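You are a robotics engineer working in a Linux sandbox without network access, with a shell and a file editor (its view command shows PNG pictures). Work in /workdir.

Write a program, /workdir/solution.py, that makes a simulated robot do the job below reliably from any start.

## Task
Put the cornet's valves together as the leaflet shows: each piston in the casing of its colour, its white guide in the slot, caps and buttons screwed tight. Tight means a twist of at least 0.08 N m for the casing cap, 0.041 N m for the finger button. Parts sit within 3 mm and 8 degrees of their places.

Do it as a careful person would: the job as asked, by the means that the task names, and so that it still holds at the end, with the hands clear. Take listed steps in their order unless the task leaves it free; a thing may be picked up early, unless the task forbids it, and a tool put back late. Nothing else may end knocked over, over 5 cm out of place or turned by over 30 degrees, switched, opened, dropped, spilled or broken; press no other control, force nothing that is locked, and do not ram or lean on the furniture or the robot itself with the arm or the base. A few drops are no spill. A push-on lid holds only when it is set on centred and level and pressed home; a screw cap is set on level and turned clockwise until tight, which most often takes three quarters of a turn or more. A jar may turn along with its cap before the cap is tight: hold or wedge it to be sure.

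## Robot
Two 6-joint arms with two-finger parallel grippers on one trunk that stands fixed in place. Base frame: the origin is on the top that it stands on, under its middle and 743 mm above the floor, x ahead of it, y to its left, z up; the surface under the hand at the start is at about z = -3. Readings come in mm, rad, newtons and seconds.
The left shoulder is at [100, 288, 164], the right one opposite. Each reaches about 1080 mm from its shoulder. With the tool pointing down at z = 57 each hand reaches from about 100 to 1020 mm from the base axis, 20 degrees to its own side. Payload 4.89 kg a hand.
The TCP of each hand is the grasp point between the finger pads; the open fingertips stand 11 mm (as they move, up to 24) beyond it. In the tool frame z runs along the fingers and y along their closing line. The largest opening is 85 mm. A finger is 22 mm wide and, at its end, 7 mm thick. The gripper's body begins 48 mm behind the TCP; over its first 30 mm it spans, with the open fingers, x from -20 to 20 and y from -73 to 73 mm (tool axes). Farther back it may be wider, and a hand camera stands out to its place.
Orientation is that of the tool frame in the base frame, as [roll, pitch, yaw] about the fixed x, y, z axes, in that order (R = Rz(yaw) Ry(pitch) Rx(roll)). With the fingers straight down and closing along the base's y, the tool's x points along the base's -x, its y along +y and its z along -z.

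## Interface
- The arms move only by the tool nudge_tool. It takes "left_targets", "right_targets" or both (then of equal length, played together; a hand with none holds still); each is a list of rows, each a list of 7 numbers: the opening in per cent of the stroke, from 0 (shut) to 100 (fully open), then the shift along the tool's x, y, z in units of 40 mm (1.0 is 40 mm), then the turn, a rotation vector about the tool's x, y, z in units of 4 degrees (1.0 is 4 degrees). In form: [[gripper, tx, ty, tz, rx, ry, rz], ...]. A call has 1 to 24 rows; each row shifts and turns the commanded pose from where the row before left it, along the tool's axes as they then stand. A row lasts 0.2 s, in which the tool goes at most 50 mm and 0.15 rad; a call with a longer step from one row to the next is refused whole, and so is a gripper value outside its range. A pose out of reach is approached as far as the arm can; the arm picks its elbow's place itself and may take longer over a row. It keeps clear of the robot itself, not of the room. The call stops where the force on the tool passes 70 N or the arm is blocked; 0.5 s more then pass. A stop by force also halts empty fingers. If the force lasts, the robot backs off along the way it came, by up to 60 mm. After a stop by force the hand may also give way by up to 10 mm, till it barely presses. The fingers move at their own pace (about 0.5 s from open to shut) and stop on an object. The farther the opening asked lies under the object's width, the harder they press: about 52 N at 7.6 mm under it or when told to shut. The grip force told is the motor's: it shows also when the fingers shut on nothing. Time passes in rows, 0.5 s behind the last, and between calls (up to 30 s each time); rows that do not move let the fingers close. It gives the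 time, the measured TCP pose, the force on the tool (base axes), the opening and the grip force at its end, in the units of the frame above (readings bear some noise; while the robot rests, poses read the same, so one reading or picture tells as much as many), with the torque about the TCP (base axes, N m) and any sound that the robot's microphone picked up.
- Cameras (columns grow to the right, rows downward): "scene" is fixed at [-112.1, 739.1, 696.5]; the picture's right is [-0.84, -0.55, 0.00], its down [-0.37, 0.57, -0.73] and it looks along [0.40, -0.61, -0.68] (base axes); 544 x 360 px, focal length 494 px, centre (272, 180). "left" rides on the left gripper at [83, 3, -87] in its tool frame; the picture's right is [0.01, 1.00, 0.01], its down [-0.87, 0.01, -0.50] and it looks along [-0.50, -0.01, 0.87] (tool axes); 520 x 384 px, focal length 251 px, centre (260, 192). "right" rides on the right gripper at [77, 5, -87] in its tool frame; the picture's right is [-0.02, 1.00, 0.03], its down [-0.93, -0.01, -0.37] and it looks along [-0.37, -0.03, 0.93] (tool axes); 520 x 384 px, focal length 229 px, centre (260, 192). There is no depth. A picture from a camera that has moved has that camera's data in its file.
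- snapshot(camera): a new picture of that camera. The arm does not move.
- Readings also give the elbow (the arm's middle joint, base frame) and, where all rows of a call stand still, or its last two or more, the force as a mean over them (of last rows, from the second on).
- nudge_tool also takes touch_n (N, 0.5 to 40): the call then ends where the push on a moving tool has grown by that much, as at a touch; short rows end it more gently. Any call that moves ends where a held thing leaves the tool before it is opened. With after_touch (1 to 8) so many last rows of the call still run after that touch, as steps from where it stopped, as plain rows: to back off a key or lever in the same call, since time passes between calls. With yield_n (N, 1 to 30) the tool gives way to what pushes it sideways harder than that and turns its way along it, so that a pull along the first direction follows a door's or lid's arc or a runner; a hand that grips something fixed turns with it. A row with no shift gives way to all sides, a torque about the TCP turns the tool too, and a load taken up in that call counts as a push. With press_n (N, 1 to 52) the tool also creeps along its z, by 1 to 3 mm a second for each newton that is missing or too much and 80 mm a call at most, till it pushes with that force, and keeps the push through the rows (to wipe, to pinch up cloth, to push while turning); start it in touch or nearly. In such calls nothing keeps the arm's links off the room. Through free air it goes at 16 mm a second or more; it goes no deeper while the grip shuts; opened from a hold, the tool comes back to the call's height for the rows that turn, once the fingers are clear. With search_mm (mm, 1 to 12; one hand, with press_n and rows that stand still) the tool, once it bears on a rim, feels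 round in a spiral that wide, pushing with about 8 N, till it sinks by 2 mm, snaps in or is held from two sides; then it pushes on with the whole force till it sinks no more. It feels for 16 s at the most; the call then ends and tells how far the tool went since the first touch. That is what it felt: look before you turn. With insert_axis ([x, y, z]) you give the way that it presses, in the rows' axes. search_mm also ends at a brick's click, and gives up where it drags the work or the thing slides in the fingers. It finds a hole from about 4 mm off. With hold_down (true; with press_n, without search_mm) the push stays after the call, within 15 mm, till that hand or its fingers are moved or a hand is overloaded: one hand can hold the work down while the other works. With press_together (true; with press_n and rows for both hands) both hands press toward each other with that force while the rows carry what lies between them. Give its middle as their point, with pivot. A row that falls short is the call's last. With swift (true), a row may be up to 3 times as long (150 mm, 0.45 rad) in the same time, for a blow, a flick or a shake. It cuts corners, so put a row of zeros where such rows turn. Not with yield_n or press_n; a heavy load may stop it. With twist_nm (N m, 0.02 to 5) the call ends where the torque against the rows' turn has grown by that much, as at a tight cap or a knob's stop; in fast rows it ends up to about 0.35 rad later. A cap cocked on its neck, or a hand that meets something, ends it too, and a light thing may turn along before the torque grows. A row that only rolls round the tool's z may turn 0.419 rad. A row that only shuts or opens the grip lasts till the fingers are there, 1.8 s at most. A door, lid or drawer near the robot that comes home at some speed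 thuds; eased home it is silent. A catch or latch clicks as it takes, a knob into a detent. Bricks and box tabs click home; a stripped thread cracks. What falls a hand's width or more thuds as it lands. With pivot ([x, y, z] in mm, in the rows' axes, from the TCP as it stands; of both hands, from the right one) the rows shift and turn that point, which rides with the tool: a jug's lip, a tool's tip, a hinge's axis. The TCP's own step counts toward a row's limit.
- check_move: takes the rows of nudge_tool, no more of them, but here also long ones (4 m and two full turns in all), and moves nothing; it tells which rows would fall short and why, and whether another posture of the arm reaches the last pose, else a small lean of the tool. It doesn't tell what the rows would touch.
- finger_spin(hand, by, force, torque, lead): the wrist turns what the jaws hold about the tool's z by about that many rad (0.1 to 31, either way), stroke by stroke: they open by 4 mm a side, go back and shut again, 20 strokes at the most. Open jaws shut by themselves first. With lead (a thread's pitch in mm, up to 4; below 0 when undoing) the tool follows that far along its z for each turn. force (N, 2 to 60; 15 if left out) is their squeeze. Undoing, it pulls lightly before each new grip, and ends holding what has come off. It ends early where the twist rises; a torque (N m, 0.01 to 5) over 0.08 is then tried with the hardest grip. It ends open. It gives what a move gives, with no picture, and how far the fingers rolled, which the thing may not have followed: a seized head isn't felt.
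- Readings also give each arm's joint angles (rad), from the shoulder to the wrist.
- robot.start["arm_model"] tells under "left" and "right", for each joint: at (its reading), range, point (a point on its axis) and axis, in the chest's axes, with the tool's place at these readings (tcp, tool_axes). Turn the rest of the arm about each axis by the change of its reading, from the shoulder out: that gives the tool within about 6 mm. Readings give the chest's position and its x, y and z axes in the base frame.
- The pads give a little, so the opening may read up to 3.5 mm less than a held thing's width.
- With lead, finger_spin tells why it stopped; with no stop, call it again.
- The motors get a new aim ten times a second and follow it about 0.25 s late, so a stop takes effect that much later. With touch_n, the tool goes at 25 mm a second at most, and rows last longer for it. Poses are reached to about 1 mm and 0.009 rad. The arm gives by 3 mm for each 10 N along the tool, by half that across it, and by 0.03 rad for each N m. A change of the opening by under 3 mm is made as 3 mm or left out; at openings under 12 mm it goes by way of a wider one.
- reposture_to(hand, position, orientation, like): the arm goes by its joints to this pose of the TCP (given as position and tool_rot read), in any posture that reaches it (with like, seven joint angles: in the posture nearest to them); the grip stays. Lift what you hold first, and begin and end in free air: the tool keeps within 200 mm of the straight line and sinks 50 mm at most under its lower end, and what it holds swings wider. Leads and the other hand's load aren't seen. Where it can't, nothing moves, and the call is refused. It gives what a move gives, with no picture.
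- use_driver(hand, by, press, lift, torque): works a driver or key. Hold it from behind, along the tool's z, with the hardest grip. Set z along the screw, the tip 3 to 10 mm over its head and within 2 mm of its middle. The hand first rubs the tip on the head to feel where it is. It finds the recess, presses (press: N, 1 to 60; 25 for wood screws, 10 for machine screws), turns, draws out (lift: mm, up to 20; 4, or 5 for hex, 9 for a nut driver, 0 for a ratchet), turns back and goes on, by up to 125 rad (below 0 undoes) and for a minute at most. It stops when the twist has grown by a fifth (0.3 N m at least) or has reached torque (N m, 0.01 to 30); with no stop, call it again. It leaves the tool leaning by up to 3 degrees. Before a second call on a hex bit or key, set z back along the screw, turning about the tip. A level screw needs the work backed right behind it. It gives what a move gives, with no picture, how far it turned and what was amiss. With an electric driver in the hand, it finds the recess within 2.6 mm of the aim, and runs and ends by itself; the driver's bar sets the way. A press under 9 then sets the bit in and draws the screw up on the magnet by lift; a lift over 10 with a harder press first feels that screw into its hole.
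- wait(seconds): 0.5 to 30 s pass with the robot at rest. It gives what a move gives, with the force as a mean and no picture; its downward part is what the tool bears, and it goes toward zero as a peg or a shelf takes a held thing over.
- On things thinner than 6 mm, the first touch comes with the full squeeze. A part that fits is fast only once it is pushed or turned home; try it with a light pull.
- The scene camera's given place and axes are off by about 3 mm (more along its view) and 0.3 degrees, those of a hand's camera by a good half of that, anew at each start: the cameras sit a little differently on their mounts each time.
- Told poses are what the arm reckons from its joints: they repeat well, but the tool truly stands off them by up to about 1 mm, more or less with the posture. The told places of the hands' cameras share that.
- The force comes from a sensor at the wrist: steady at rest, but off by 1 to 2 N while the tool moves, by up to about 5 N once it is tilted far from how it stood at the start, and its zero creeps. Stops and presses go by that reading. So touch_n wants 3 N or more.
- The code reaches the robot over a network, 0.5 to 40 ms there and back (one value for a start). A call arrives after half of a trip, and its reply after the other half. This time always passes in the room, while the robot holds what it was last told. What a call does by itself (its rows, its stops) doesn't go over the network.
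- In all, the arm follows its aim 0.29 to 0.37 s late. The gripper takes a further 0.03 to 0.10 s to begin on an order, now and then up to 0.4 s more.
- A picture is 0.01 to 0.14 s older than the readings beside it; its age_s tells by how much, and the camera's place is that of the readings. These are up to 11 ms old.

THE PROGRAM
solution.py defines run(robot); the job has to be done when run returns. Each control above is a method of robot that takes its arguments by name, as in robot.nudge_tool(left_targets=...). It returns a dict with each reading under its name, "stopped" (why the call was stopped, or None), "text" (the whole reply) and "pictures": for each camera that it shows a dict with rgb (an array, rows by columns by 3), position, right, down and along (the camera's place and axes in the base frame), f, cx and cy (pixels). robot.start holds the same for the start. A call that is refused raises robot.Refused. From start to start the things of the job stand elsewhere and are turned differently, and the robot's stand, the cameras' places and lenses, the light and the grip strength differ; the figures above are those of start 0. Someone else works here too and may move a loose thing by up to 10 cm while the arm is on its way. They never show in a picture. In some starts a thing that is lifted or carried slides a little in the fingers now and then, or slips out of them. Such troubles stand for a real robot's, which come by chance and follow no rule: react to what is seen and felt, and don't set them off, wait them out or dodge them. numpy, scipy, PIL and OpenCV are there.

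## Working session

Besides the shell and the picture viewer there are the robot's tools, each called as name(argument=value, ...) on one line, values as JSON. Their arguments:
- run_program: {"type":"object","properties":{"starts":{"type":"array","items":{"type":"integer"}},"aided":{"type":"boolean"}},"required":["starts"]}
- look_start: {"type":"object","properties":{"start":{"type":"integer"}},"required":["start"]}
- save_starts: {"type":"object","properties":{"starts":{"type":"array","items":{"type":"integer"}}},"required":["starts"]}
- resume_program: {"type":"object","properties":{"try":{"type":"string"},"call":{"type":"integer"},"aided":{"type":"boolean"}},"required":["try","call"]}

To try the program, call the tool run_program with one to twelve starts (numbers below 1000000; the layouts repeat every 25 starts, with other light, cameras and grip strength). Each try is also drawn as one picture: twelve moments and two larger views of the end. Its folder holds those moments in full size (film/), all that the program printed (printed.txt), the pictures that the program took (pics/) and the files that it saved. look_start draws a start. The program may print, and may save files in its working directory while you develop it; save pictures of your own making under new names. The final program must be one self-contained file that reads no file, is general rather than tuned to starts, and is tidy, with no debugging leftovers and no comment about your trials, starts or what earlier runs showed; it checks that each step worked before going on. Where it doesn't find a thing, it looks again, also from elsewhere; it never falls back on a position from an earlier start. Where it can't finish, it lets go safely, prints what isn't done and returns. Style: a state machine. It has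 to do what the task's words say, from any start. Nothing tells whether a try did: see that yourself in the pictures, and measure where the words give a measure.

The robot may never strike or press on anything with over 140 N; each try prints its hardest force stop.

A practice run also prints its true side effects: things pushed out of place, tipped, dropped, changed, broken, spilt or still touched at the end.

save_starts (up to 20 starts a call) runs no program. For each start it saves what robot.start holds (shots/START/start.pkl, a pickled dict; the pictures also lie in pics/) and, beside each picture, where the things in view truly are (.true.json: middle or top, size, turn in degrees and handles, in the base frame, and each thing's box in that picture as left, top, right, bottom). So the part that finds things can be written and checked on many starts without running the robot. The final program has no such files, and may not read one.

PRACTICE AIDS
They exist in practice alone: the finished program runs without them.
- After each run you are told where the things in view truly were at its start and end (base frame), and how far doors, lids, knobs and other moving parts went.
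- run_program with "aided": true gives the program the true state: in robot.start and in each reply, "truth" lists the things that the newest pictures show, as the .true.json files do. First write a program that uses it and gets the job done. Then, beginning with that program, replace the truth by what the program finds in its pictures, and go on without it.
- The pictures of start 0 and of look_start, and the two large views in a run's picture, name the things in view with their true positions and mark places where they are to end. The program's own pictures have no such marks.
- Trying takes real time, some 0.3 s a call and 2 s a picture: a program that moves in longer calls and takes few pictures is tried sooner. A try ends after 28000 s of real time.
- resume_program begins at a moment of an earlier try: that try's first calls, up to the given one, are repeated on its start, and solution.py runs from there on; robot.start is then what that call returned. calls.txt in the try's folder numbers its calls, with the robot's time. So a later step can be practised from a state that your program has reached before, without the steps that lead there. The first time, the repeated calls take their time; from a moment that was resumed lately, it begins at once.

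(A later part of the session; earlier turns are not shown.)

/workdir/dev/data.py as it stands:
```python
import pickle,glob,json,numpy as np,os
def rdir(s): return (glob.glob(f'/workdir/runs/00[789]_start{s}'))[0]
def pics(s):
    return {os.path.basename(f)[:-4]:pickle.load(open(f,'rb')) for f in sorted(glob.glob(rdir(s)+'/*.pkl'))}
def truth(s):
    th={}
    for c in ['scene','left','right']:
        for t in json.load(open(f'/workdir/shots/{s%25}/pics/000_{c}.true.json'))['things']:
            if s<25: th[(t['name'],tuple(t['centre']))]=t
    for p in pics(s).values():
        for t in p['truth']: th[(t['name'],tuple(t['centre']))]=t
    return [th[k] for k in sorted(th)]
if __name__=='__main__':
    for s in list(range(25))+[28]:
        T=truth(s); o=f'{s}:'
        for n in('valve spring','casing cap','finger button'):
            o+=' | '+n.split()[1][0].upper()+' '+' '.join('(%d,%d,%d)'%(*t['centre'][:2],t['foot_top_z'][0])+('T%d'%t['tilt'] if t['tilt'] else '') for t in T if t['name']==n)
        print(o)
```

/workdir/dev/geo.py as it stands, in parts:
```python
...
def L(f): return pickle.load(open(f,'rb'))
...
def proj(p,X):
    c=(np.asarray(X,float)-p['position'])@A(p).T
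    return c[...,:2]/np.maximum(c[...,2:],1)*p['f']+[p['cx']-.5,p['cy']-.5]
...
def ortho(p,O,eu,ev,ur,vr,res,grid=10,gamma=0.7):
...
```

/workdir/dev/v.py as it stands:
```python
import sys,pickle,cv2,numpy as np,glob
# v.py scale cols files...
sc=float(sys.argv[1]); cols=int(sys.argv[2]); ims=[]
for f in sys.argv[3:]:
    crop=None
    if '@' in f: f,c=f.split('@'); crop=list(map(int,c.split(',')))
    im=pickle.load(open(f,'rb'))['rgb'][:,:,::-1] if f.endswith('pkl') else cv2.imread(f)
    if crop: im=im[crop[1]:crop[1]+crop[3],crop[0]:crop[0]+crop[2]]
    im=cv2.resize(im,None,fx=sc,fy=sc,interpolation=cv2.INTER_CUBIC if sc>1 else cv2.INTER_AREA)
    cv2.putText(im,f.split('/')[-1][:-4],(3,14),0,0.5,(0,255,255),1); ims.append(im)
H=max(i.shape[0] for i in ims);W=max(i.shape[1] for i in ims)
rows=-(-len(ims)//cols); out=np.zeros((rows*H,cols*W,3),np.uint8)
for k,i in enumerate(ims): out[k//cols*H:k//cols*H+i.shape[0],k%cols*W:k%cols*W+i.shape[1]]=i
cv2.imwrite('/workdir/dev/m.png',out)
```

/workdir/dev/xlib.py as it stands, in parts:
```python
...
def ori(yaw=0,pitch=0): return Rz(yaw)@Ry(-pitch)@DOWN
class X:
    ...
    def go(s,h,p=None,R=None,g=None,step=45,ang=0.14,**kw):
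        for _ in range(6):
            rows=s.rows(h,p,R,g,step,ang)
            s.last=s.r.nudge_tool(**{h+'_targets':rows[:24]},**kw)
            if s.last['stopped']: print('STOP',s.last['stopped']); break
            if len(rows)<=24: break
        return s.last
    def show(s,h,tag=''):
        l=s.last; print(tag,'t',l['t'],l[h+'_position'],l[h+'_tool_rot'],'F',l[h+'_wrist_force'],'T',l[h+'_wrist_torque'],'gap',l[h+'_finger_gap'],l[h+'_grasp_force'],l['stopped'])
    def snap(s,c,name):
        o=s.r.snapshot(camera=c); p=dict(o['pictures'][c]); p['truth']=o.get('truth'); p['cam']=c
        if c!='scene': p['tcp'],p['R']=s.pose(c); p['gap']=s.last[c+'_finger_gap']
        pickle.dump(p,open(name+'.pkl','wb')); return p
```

View /workdir/dev/m.png

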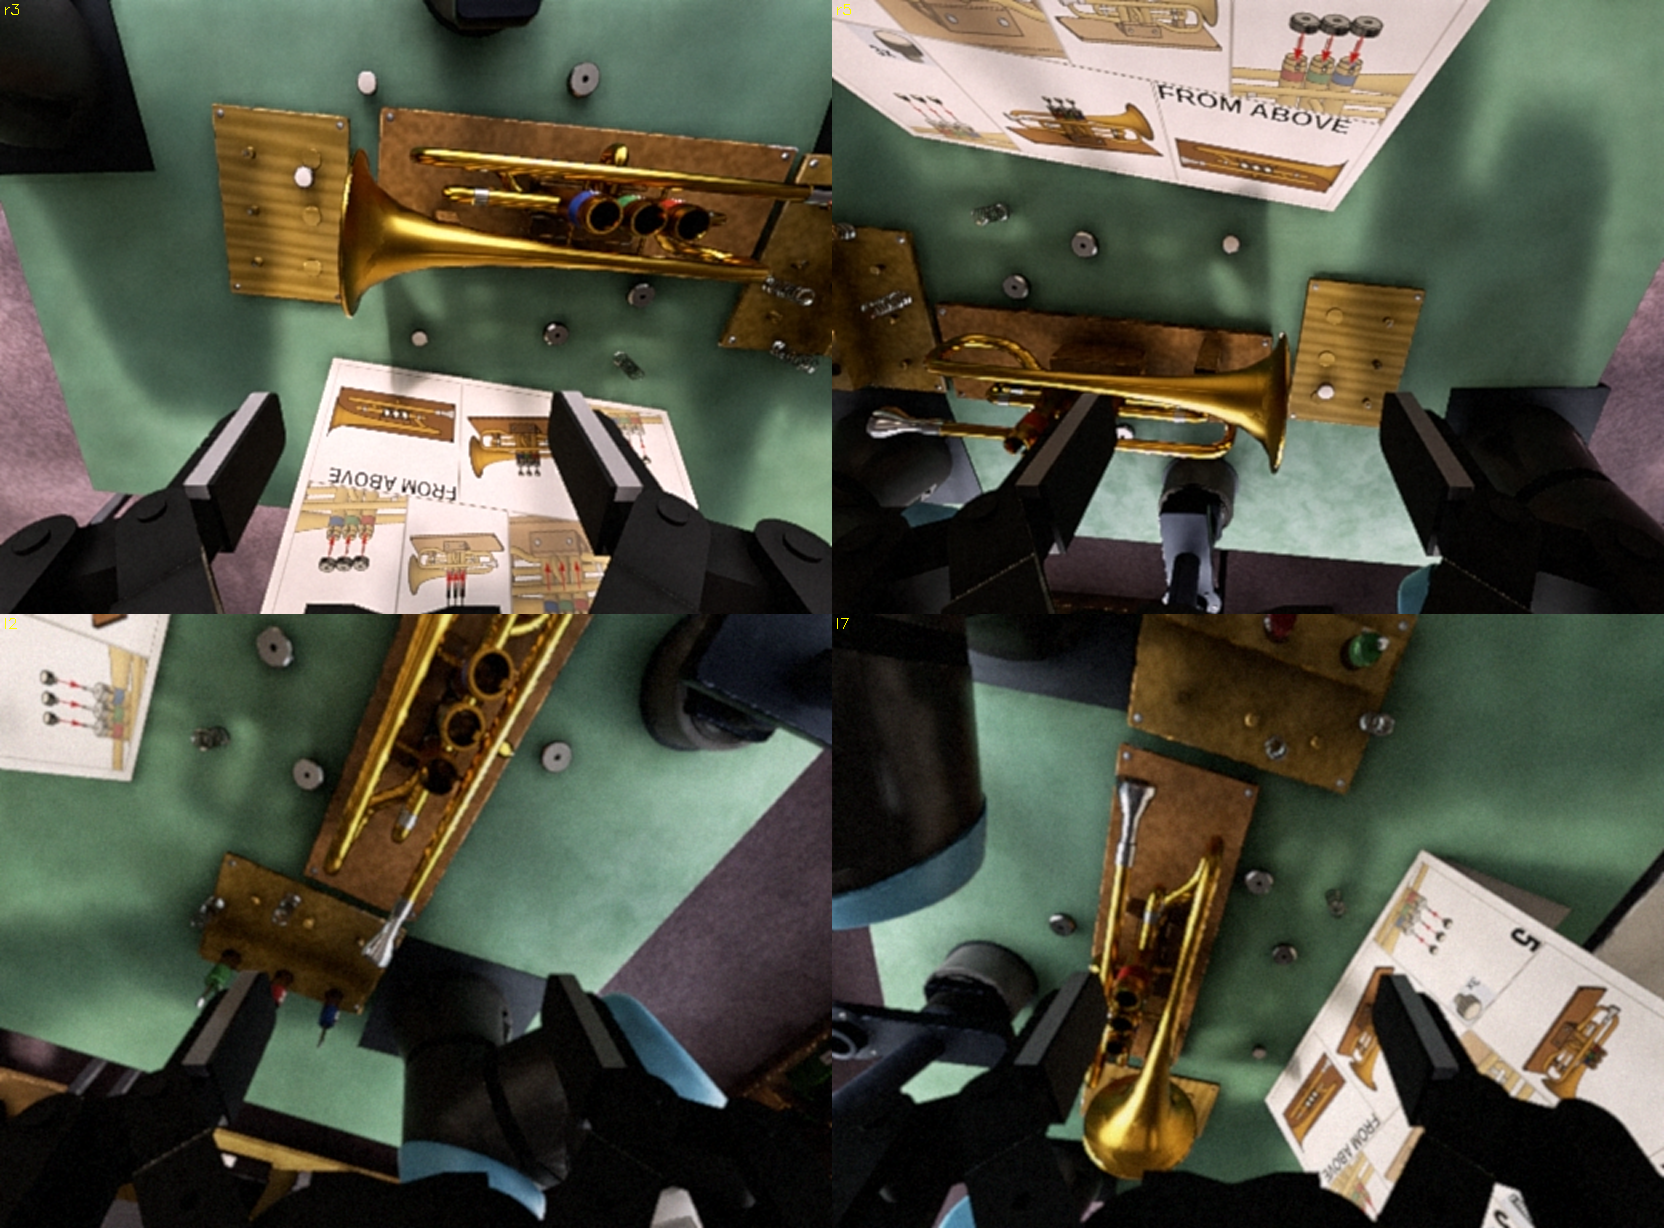

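```bash
cd /workdir/dev; cat > t.py <<'E'
from geo import *
from data import *
import warnings; warnings.simplefilter('ignore')
ims=[]
for s in [0,1,2,3,5,7,8,9,17,19,21,24]:
    T=truth(s); P=sorted([t for t in T if 'piston' in t['name']],key=lambda t:t['centre'][0])
    z0=[t for t in T if t['name']=='leaflet'][0]['foot_top_z'][0]
    yaw=np.radians([t for t in P if 'red' in t['name']][0]['yaw']+55)
    d=np.subtract(P[2]['centre'],P[0]['centre']); sp=np.linalg.norm(d)/2
    print(s,round(np.degrees(yaw)),round(np.degrees(np.arctan2(d[1],d[0])),1),round(sp,1),P[0]['size'][2],round(P[0]['size'][2]/sp,3),[f-z0 for f in P[0]['foot_top_z']])
    k=P[0]['size'][2]/102
    O=np.mean([t['centre'] for t in P],0); O[2]=z0+9
    ex=np.array([np.cos(yaw),np.sin(yaw),0]);ey=np.array([-np.sin(yaw),np.cos(yaw),0])
    u=np.arange(-60,740,1.);v=np.arange(110,-170,-1.)
    X=O+u[None,:,None]*-ey*k+v[:,None,None]*ex*k
    st=[]
    for n,p in pics(s).items():
        if n=='sc': continue
        m=proj(p,X).astype(np.float32)
        im=cv2.remap(p['rgb'][:,:,::-1].astype(np.float32),m[...,0],m[...,1],cv2.INTER_LINEAR)
        im[(m[...,0]<0)|(m[...,0]>519)|(m[...,1]<0)|(m[...,1]>225)]=np.nan; st.append(im)
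    im=np.nan_to_num(np.nanmedian(st,0)).astype(np.uint8); im=cv2.convertScaleAbs(im,alpha=1.5)
    for a in range(0,800,100): cv2.line(im,(a+60,0),(a+60,999),(255,255,255))
    for a in (10,110,210): cv2.line(im,(0,a),(999,a),(255,255,255))
    cv2.putText(im,str(s),(5,20),0,0.7,(0,255,255),2); ims.append(im)
cv2.imwrite('m.png',np.vstack([np.hstack(ims[i*2:i*2+2]) for i in range(6)]))
E
python3 t.py
```

```text
0 -7 -5.8 59.8 102.0 1.706 [13.0, 115.0]
1 -4 -4.8 59.7 101.0 1.692 [13.0, 114.0]
2 5 5.2 54.7 94.0 1.718 [12.0, 106.0]
3 -5 -4.8 59.2 99.0 1.672 [13.0, 112.0]
5 3 2.4 59.1 100.0 1.693 [13.0, 112.0]
7 2 2.7 53.1 90.0 1.696 [12.0, 102.0]
8 5 6.2 51.3 88.0 1.716 [11.0, 99.0]
9 0 0.0 53.5 91.0 1.701 [12.0, 103.0]
17 7 7.4 58.5 100.0 1.71 [12.0, 112.0]
19 -1 -1.0 59.5 101.0 1.697 [13.0, 114.0]
21 2 2.0 56.0 94.0 1.678 [12.0, 107.0]
24 1 1.5 55.5 93.0 1.675 [12.0, 105.0]
```

View /workdir/dev/m.png

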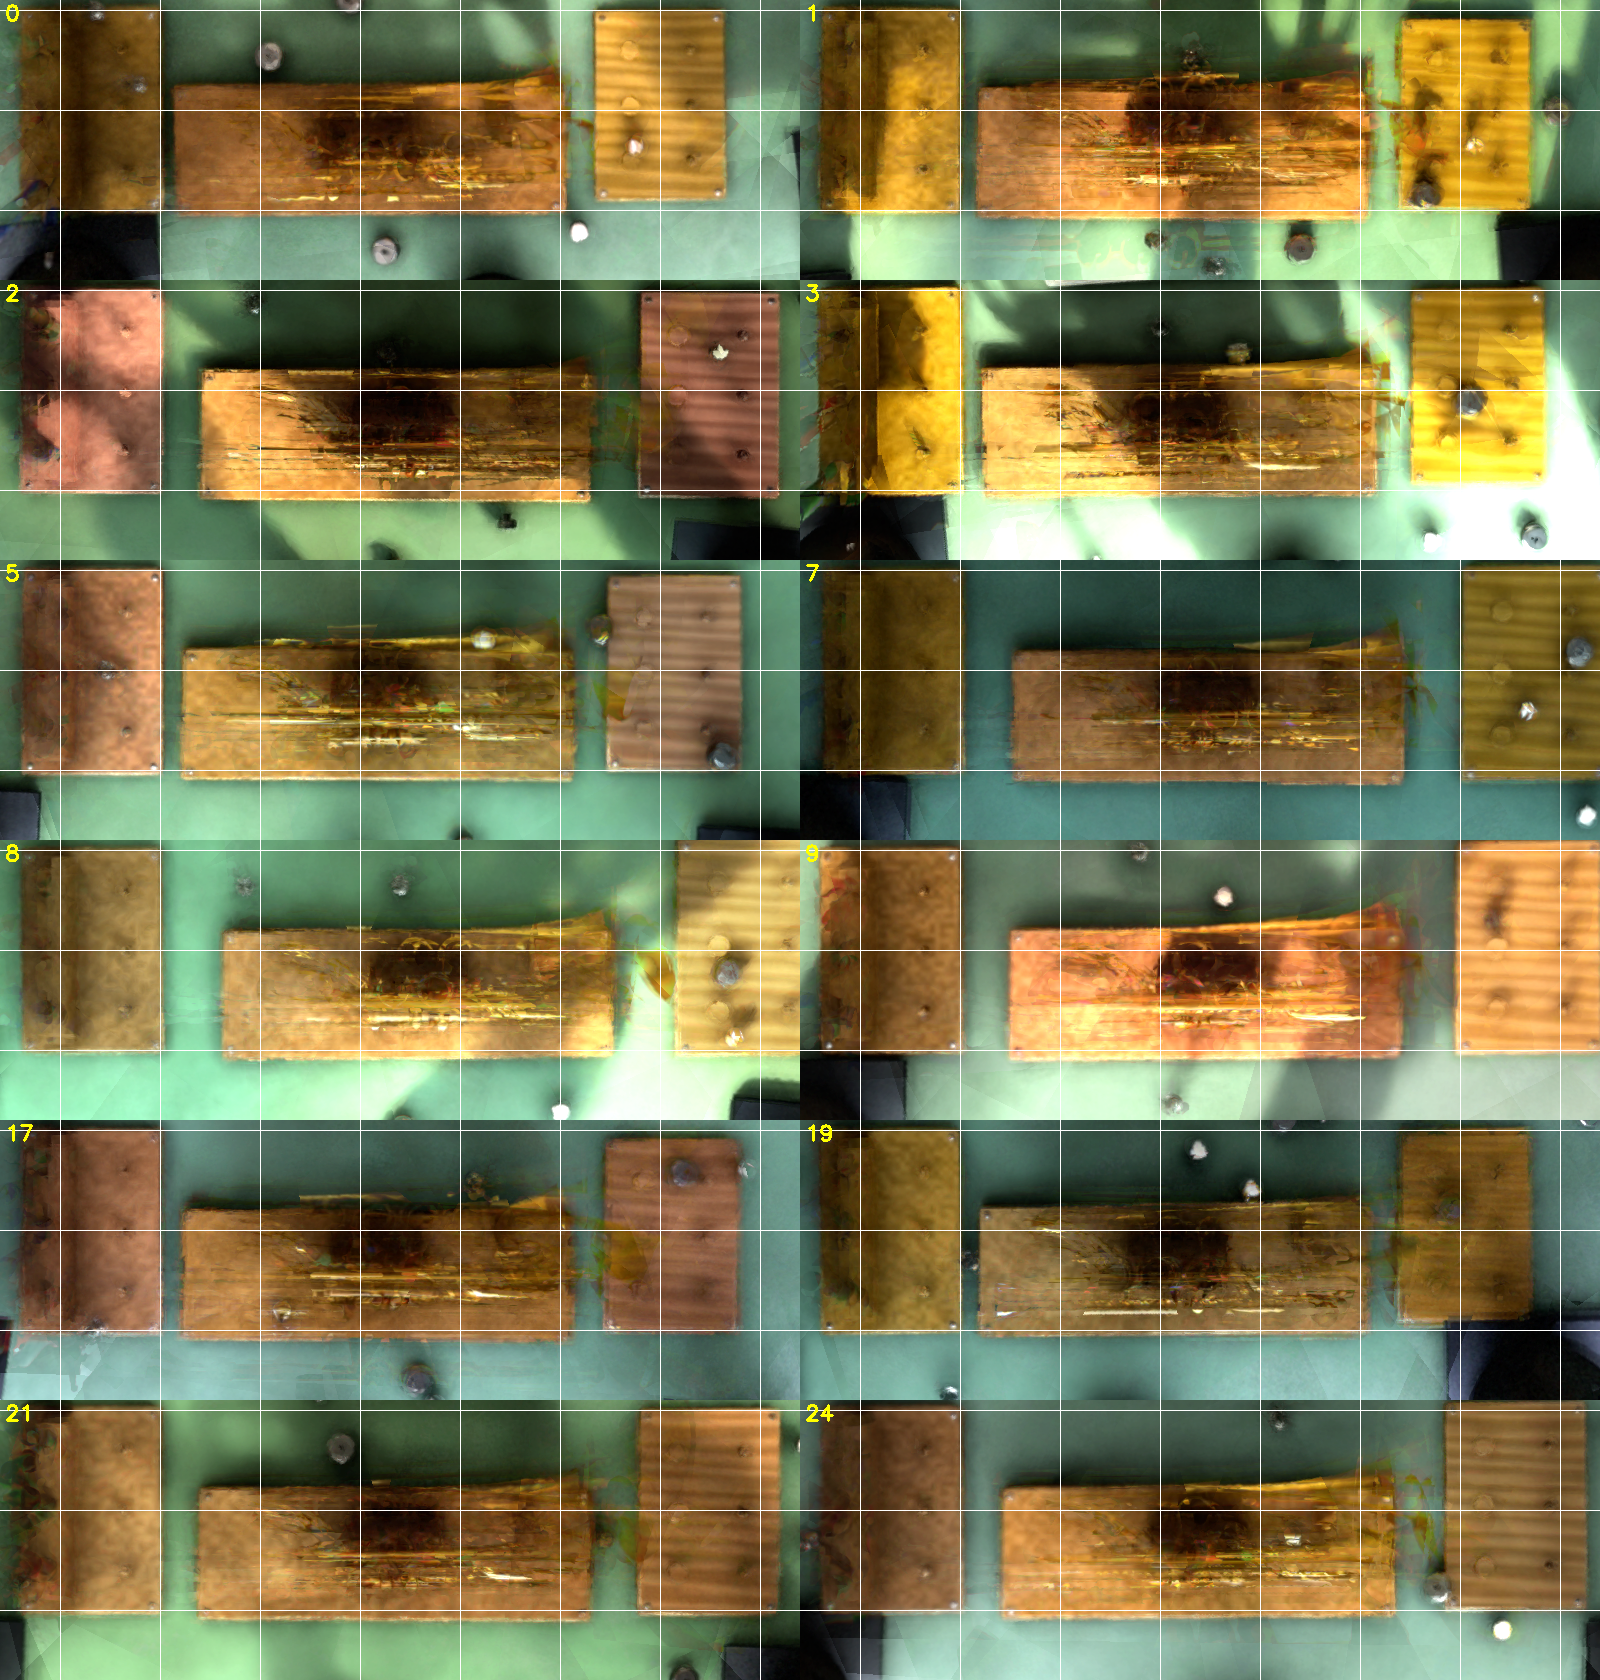

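```bash
cd /workdir; cat > dev/e1.py <<'E'
def run(robot):
    x=X(robot)
    x.go('left',[520,290,400],ori())
    for i,(p,yaw,pit) in enumerate([([270,-10,230],0,0),([300,-80,230],0,0),([300,80,230],0,0),([190,-110,170],20,45),([250,-250,200],80,45),([380,-130,220],120,30),([370,-10,190],180,25),([350,-10,240],180,0),([350,100,190],180,25),([300,-200,300],170,45)]):
        x.go('right',p,ori(yaw,pit)); x.snap('right','r%d'%i)
    x.go('right',[350,-250,400],ori(90,0))
    for i,(p,yaw,pit) in enumerate([([300,150,260],0,0),([180,110,170],-20,45),([250,160,230],40,20),([330,270,170],90,25),([400,290,150],150,35),([330,290,200],90,0),([330,290,200],0,0)]):
        x.go('left',p,ori(yaw,pit)); x.snap('left','l%d'%i)
    x.go('left',[330,100,350],ori(0,0))
    x.go('right',[330,-20,450],ori(90,65))
    x.snap('right','g_side')
    x.go('left',[330,100,350],ori(90,0)); x.snap('right','g_front')
    x.go('left',[330,100,350],ori(0,0))
    x.go('left',[330,100,350],ori(-90,0))
    for g in (85,50,34,20,10,0):
        x.go('left',[330,100,350],ori(-90,0),g=g); x.show('left'); x.snap('right','g_back%d'%g); x.snap('left','own%d'%g)
    x.go('left',[330,100,350],ori(0,0),g=20); x.snap('right','g_side20'); x.snap('scene','sc')
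E
cat dev/xlib.py dev/e1.py > solution.py
```

```text
(no output)
```

run_program(starts=[1], aided=true)

```text
start 1: the program ran to its end; ended at 59 s after 64 calls; force stops 0; side effects: none; picture: runs/010_start1/film.png
truly, at the start (base frame, mm): valve spring middle [171.0, 16.0, 13.0], turned -179.0 degrees; red piston middle [319.0, 298.0, 57.0], turned -59.0 degrees; valve spring middle [347.0, -32.0, 13.0], turned -81.0 degrees; green piston middle [260.0, 303.0, 57.0], turned -144.0 degrees; valve spring middle [141.0, -39.0, 13.0], turned -102.0 degrees; blue piston middle [379.0, 293.0, 57.0], turned -74.0 degrees; casing cap middle [195.0, -252.0, 7.0], turned -129.0 degrees; finger button middle [255.0, -251.0, 10.0], turned 33.0 degrees; casing cap middle [269.0, -392.0, -1.0], turned 178.0 degrees; finger button middle [245.0, -301.0, 10.0], turned -29.0 degrees; casing cap middle [150.0, -127.0, -1.0], turned 86.0 degrees; finger button middle [421.0, -281.0, 2.0], turned 77.0 degrees; leaflet middle [542.0, 27.0, 127.0], turned -99.0 degrees
truly, at the end (base frame, mm): valve spring middle [171.0, 16.0, 13.0], turned -179.0 degrees; red piston middle [319.0, 298.0, 57.0], turned -59.0 degrees; valve spring middle [347.0, -32.0, 13.0], turned -81.0 degrees; green piston middle [260.0, 303.0, 57.0], turned -144.0 degrees; valve spring middle [141.0, -39.0, 13.0], turned -102.0 degrees; blue piston middle [379.0, 293.0, 57.0], turned -74.0 degrees; casing cap middle [195.0, -252.0, 7.0], turned -129.0 degrees; finger button middle [255.0, -251.0, 10.0], turned 33.0 degrees; casing cap middle [269.0, -392.0, -1.0], turned 178.0 degrees; finger button middle [245.0, -301.0, 10.0], turned -29.0 degrees; casing cap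 middle [150.0, -127.0, -1.0], turned 86.0 degrees; finger button middle [421.0, -281.0, 2.0], turned 77.0 degrees; leaflet middle [542.0, 27.0, 127.0], turned -99.0 degrees
 t 48.5 [330.2, 100.7, 350.2] [3.136, 0.004, 1.569] F [0.0, 0.0, 0.2] T [0.01, -0.01, 0.01] gap 85.1 0.1 None
 t 50.0 [329.8, 99.7, 349.9] [-3.14, -0.006, 1.569] F [-0.3, 0.0, 0.2] T [0.0, -0.04, 0.01] gap 50.4 0.0 None
 t 51.6 [329.8, 99.8, 349.9] [-3.138, 0.003, 1.578] F [0.1, -0.1, 0.1] T [0.02, 0.01, 0.01] gap 34.4 0.0 None
 t 53.1 [330.5, 99.7, 349.7] [3.134, -0.005, 1.569] F [-0.3, 0.1, 0.0] T [-0.01, -0.05, 0.01] gap 20.3 0.1 None
 t 54.0 [329.8, 100.7, 351.0] [-3.138, 0.003, 1.569] F [-0.3, -0.2, 0.0] T [0.03, -0.06, 0.01] gap 9.9 0.0 None
 t 55.5 [329.8, 100.0, 349.9] [-3.138, 0.003, 1.569] F [-0.1, 0.0, 0.2] T [0.01, -0.03, 0.01] gap 0.0 66.3 None
```

```bash
cd /workdir; r=$(ls -d runs/*_start1|tail -1); python3 dev/v.py 0.8 4 $r/r[3-9].pkl $r/l[134].pkl $r/g_side20.pkl $r/g_front.pkl $r/g_back{85,34,0}.pkl $r/own10.pkl
```

```text
(no output)
```

View /workdir/dev/m.png

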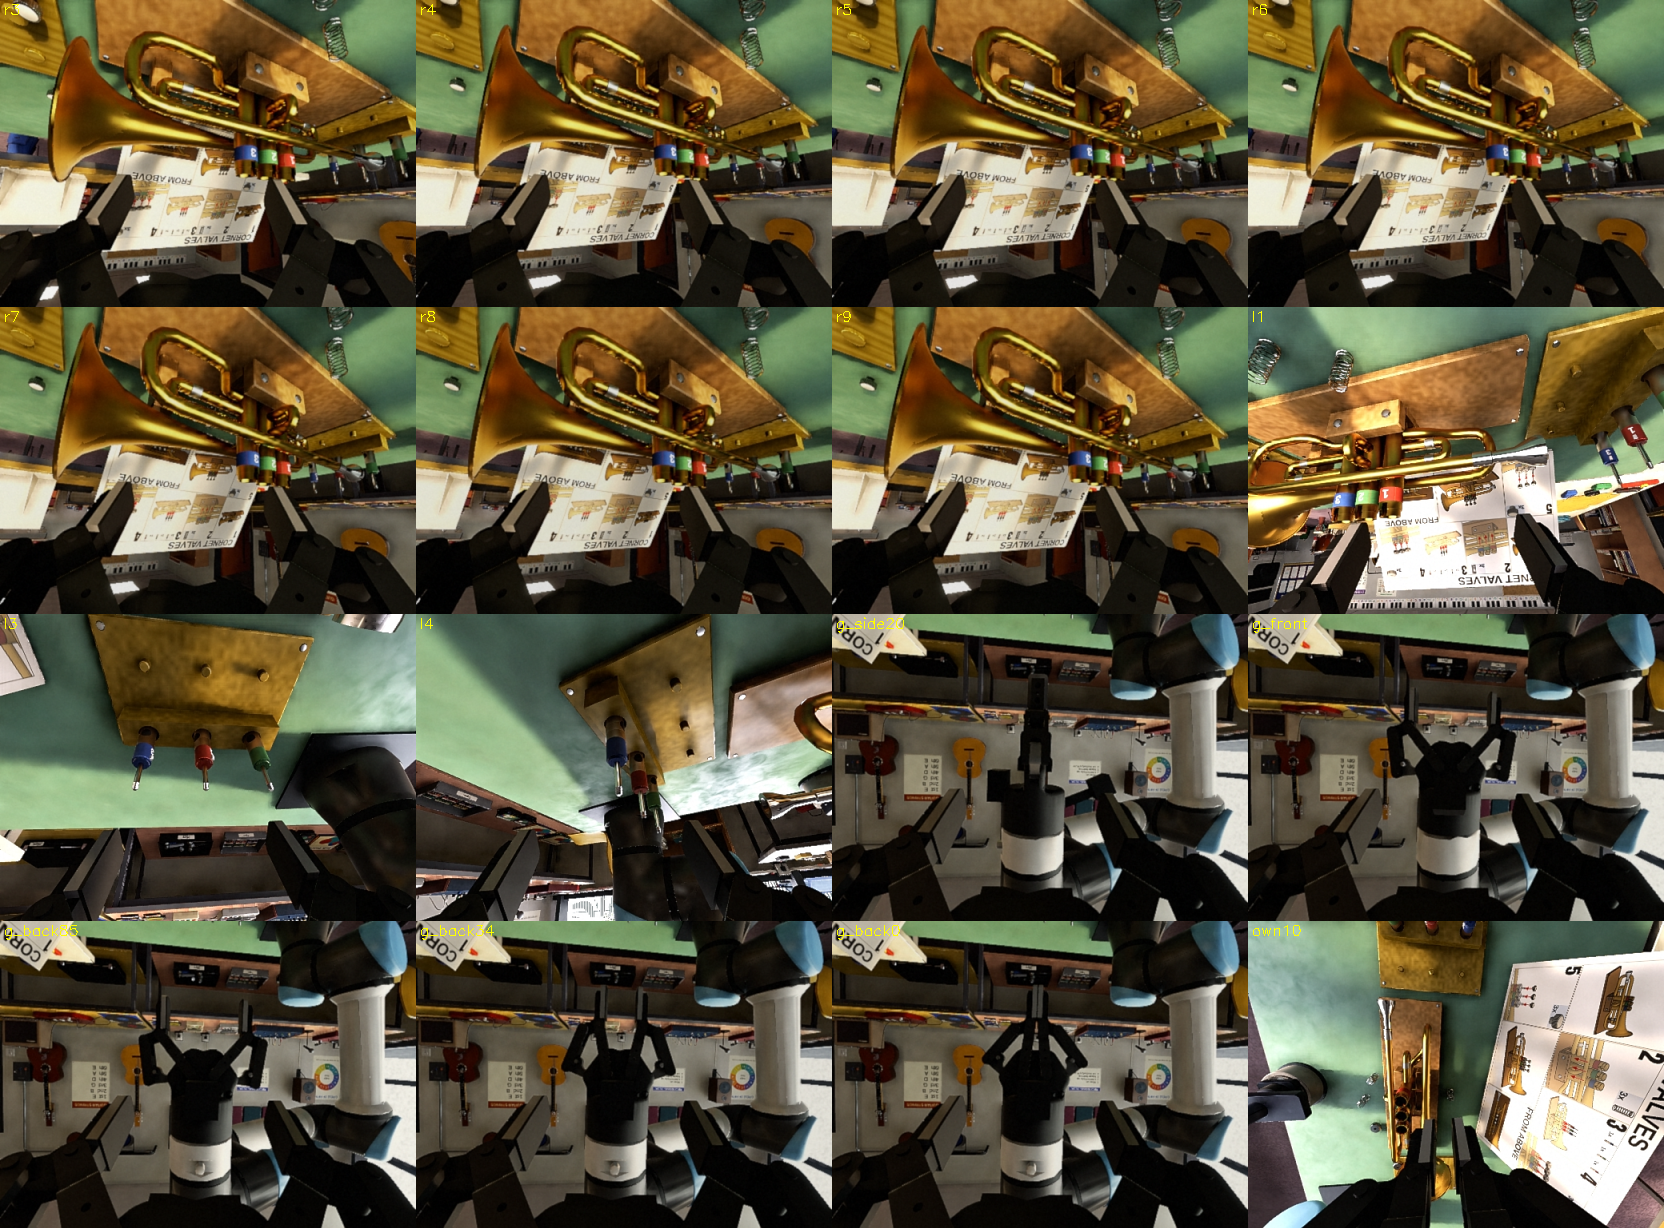

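```bash
cd /workdir/dev; cat > t.py <<'E'
from geo import *
r='/workdir/runs/010_start1/'
O=[330,100,350]
ims=[ortho(L(r+k+'.pkl'),O,[-1,0,0],[0,0,-1],(-90,110),(-200,40),0.37,gamma=0.45) for k in ['g_side20','g_front','g_back50','g_back34','g_back20','g_back0']]
cv2.imwrite('m.png',np.vstack([np.hstack(ims[:3]),np.hstack([i[:420] for i in ims[3:]])]))
E
python3 t.py
```

```text
(no output)
```

View /workdir/dev/m.png

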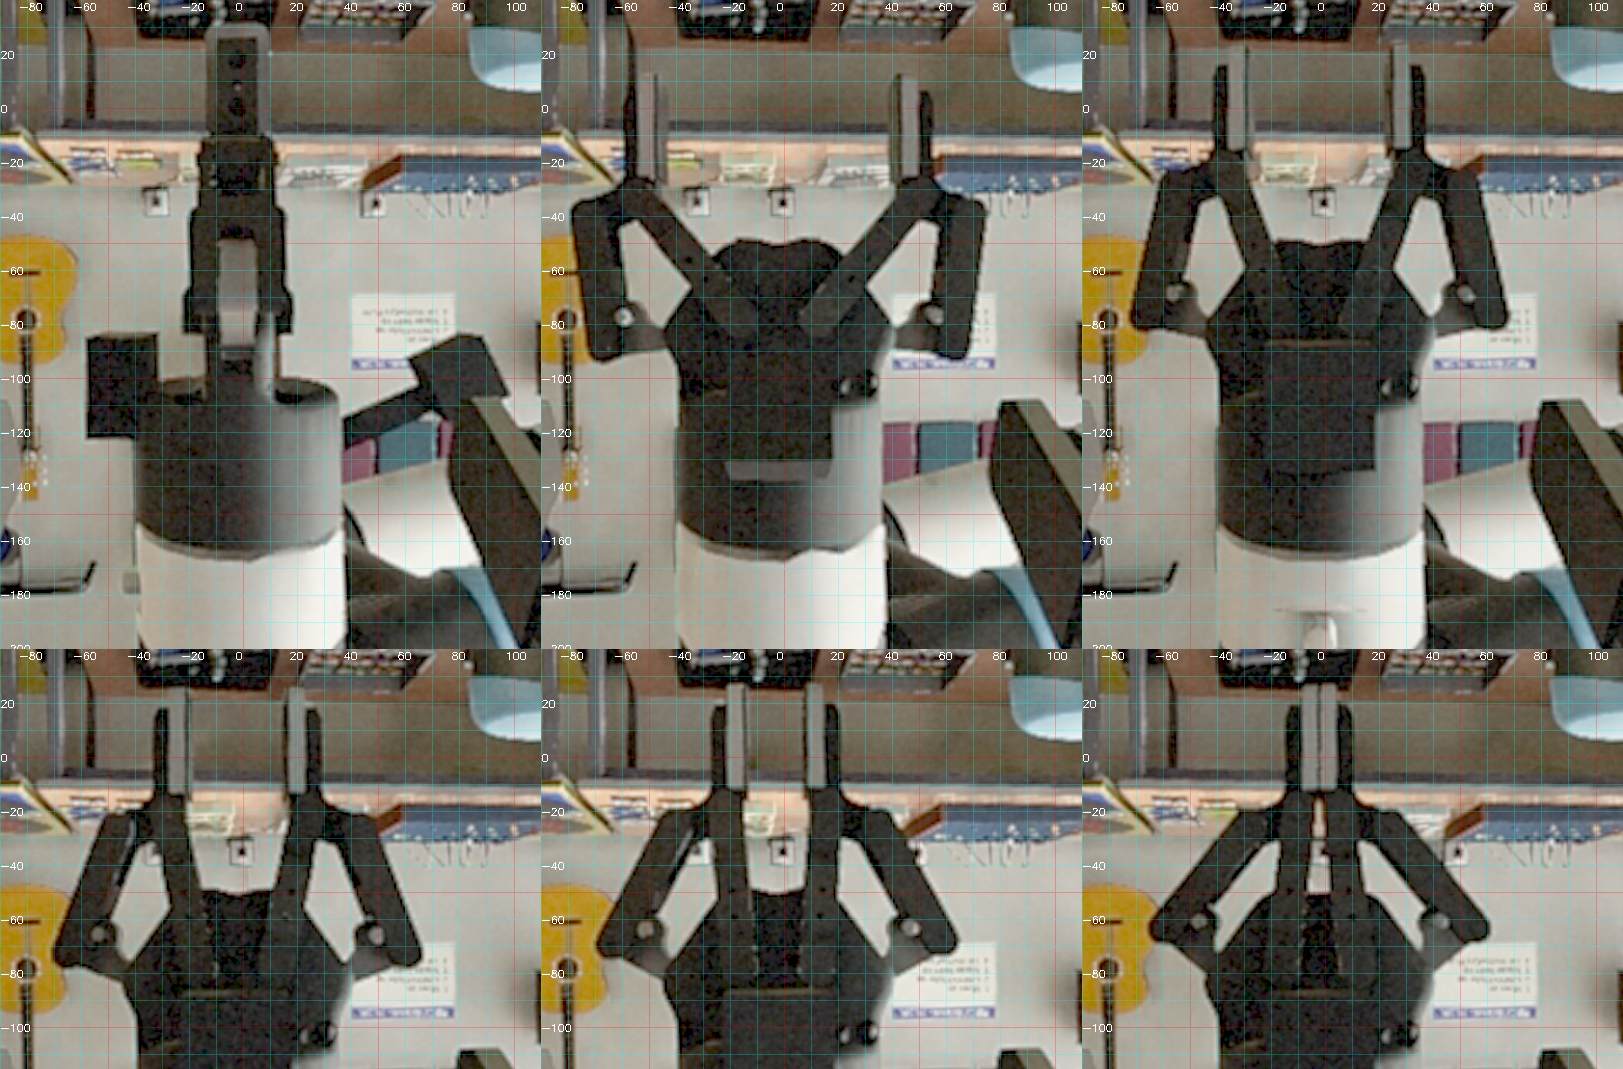

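```bash
cd /workdir/dev
cat > t.py <<'E'
from geo import *
k=1.085; yaw=np.radians(-6.6); O=np.array([194.5,99.3,-3])
ex=np.array([np.cos(yaw),np.sin(yaw),0])*k;ey=np.array([-np.sin(yaw),np.cos(yaw),0])*k;ez=np.array([0,0,k])
r='/workdir/runs/'
a=ortho(L(r+'007_start0/r3.pkl'),O+ez*90,ey,ex,(-200,200),(-80,110),0.5)
b=ortho(L(r+'007_start0/l3.pkl'),O+ez*11,ey,ex,(-200,200),(-80,110),0.5)
k=1.075; yaw=np.radians(-4.3); O=np.array([253,-7,-6])
ex=np.array([np.cos(yaw),np.sin(yaw),0])*k;ey=np.array([-np.sin(yaw),np.cos(yaw),0])*k;ez=np.array([0,0,k])
c=ortho(L(r+'010_start1/r3.pkl'),O,ey,ez,(-200,200),(-20,170),0.5)
d=ortho(L(r+'010_start1/l1.pkl'),O,ey,ez,(-200,200),(-20,170),0.5)
e=ortho(L(r+'010_start1/r1.pkl'),O+ez*90,ey,ex,(-200,200),(-80,110),0.5)
f=ortho(L(r+'010_start1/r2.pkl'),O+ez*90,ey,ex,(-200,200),(-80,110),0.5)
p=L(r+'004_start0/leaf5.pkl')['rgb'][::-1,::-1,::-1]
g=cv2.resize(p[120:310,100:500],(800,380),interpolation=cv2.INTER_CUBIC)
p=L(r+'004_start0/leaf4.pkl')['rgb'][::-1,::-1,::-1]
h=cv2.resize(p[130:290,70:407],(800,380),interpolation=cv2.INTER_CUBIC)
cv2.imwrite('m.png',np.vstack([np.hstack(x) for x in([a,b],[c,d],[e,f],[g,h])]))
E
python3 t.py
```

```text
(no output)
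```

View /workdir/dev/m.png

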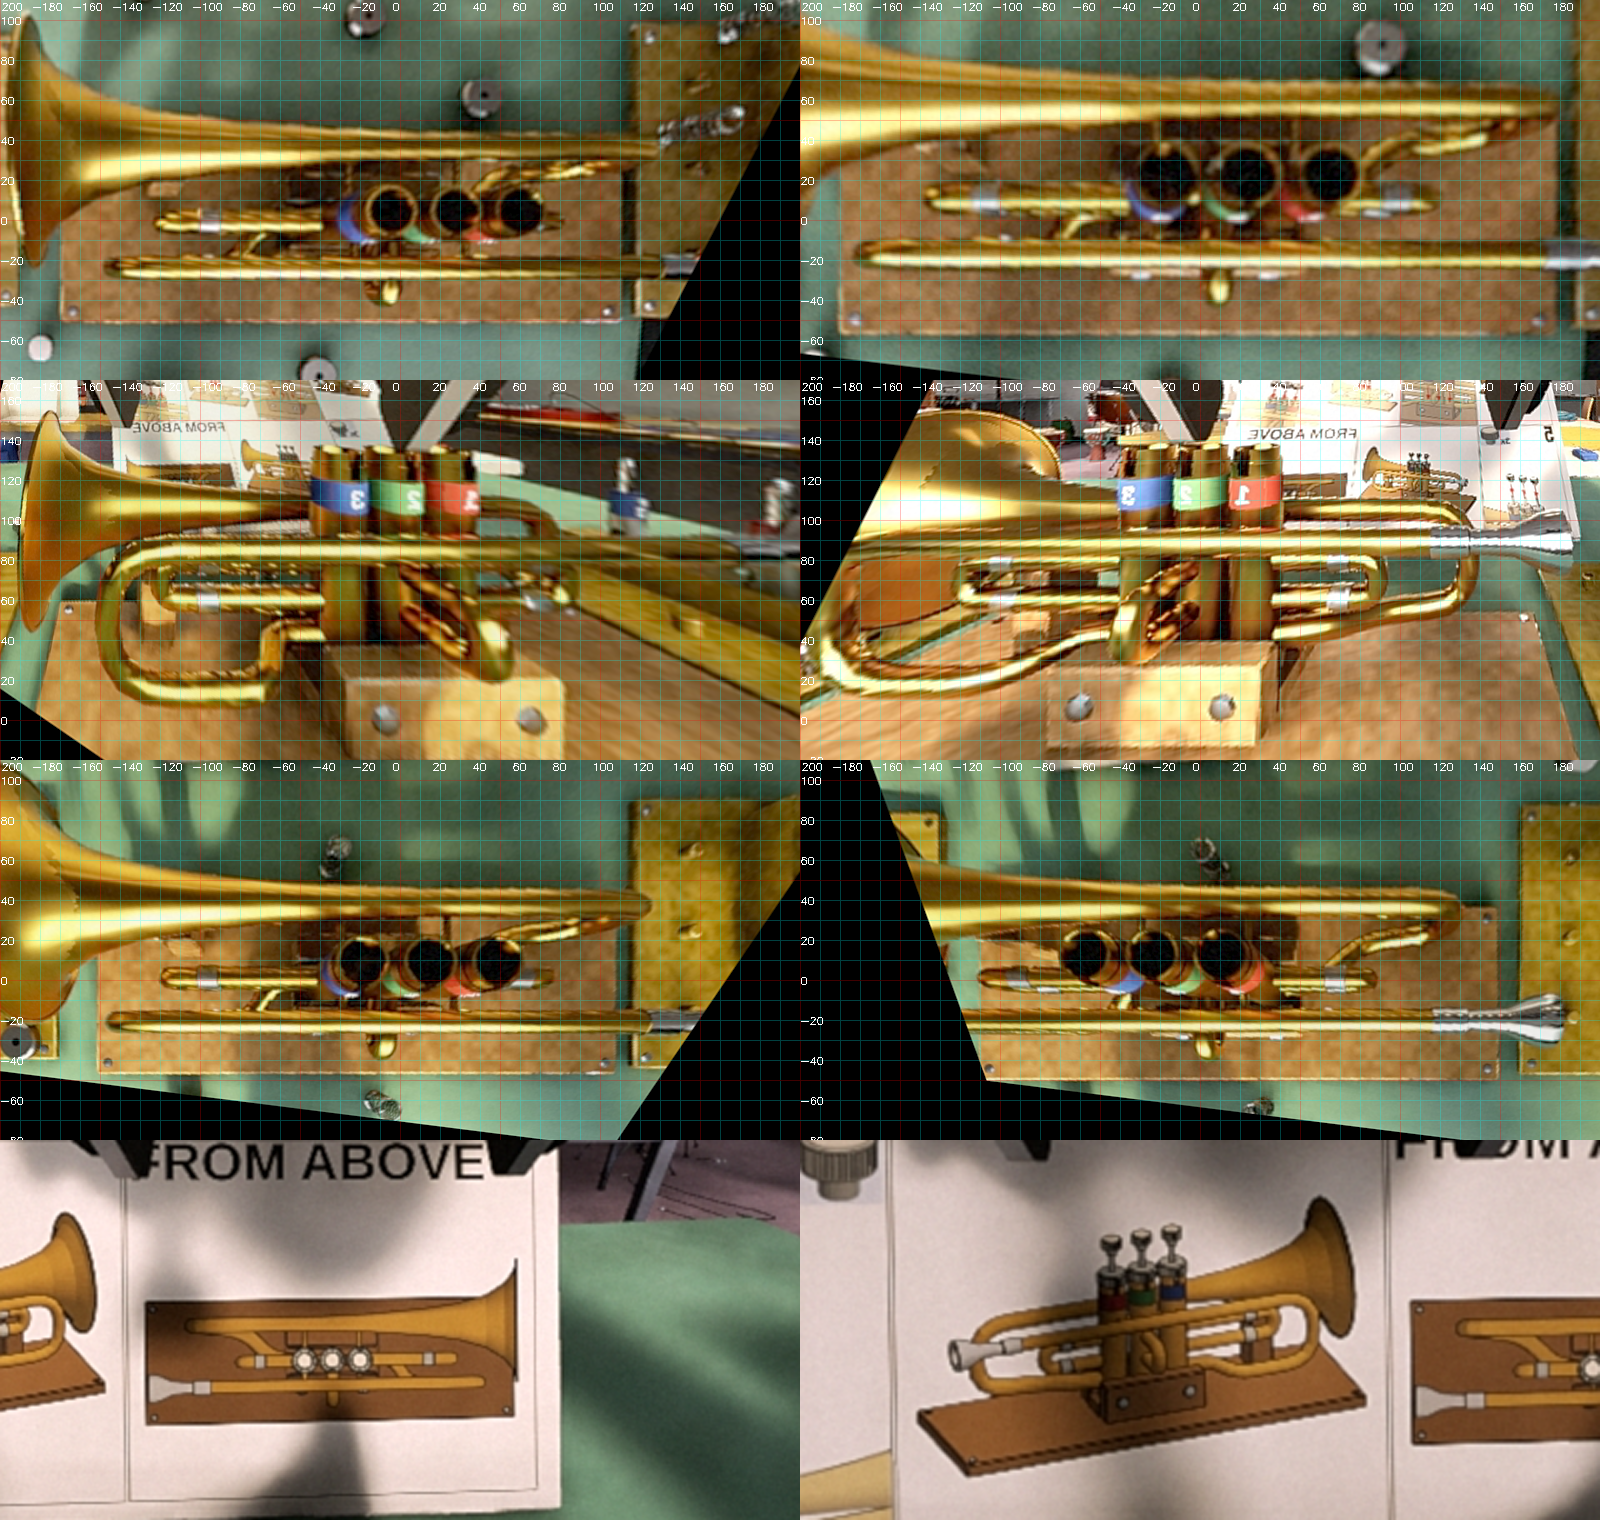

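```bash
cd /workdir/dev; cat > t.py <<'E'
from geo import *
import itertools
TUBES=[[(-24,177,98,13),(-24,165,98,12),(-24,150,98,6.5),(-24,-118,98,5.8),(-24,-135,91,5.8),(-24,-142,72,5.8),(-24,-135,51,5.8),(-24,-118,44,5.8),(-24,-85,44,5.8),(0,-55,44,5.8),(0,-38,44,5.8)],
 [(0,-38,62,5.8),(0,-108,62,5.8),(0,-115,71,5.8),(0,-108,80,5.8),(0,-38,80,5.8)],
 [(0,38,62,5.8),(0,78,62,5.8),(0,85,71,5.8),(0,78,80,5.8),(0,38,80,5.8)],
 [(-10,0,60,5.5),(-32,0,60,5.5),(-39,0,68,5.5),(-32,0,77,5.5),(-10,0,77,5.5)],
 [(0,38,44,5.8),(0,58,44,5.8),(34,88,44,5.8),(34,112,44,6),(34,129,51,6),(34,136,72,6.2),(34,129,91,6.3),(34,112,98,6.5),(34,0,98,8.5),(34,-70,98,11.5),(34,-110,98,15.5),(34,-140,98,22),(34,-160,98,31),(34,-172,98,42),(34,-180,98,58)]]+[[(0,y,38,12),(0,y,133.6,12)] for y in(-27,0,27)]
BOX=[((-60,-180,0),(60,180,11.5)),((-29,-45,11),(29,45,38)),((20,-128,11),(48,-112,85))]
RBOX=[((-93,-92,0),(93,37,7.5)),((-77,-16,7),(77,16,40))]
RT=[[(x,-60,7,4),(x,-60,17,4)] for x in(-55,0,55)]+[[(x,0,12,8.3),(x,0,58,8.3),(x,0,76,8.3),(x,0,76.1,2.3),(x,0,106,2.3)] for x in(-55,0,55)]
def draw(p,groups,crop,sc):
    im=cv2.resize(p['rgb'][:,:,::-1],None,fx=sc,fy=sc,interpolation=cv2.INTER_CUBIC); im=(255*(im/255.)**0.7).astype(np.uint8)
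    for O,yaw,k,T,B in groups:
        c,s=np.cos(np.radians(yaw)),np.sin(np.radians(yaw)); M=k*np.array([[c,s,0],[-s,c,0],[0,0,1]])
        def pl(X,col): cv2.polylines(im,[np.round(((proj(p,O+np.array(X)@M)+.5)*sc-.5)*16).astype(np.int32)],False,col,1,cv2.LINE_AA,4)
        for t in T:
            t=np.array(t,float); pl(t[:,:3],(255,0,255)); g=np.gradient(t[:,:3],axis=0)
            for q,d in zip(t,g):
                d/=np.linalg.norm(d); a=np.cross(d,[.3,.5,.8]);a/=np.linalg.norm(a);b=np.cross(d,a); w=np.linspace(0,2*np.pi,25)[:,None]
                pl(q[:3]+q[3]*(np.cos(w)*a+np.sin(w)*b),(255,255,0))
        for lo,hi in B:
            C=list(itertools.product(*zip(lo,hi)))
            for a,b in itertools.combinations(C,2):
                if sum(x!=y for x,y in zip(a,b))==1: pl([a,b],(0,255,0))
    return im[int(crop[1]*sc):,int(crop[0]*sc):][:480,:830]
r='/workdir/runs/'
G0=[(np.array([194.5,99.3,-3]),-6.6,1.085,TUBES,BOX)]
G1=[(np.array([254,-7.5,-6]),-4.3,1.075,TUBES,BOX),(np.array([319.3,298,-6]),-4.3,1.075,RT,RBOX)]
ims=[draw(L(r+'010_start1/r3.pkl'),G1,(50,20),2),draw(L(r+'010_start1/l1.pkl'),G1,(0,40),2),draw(L(r+'007_start0/r5.pkl'),G0,(10,150),2.8),draw(L(r+'010_start1/r0.pkl'),G1,(40,20),1.9),draw(L(r+'010_start1/l3.pkl'),G1,(70,0),2.1),draw(L(r+'010_start1/l4.pkl'),G1,(100,50),2.1)]
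ims=[np.pad(i,((0,480-i.shape[0]),(0,830-i.shape[1]),(0,0))) for i in ims]
cv2.imwrite('m.png',np.vstack([np.hstack(ims[i:i+2]) for i in (0,2,4)]))
E
cp t.py overlay.py; python3 t.py
```

```text
(no output)
```

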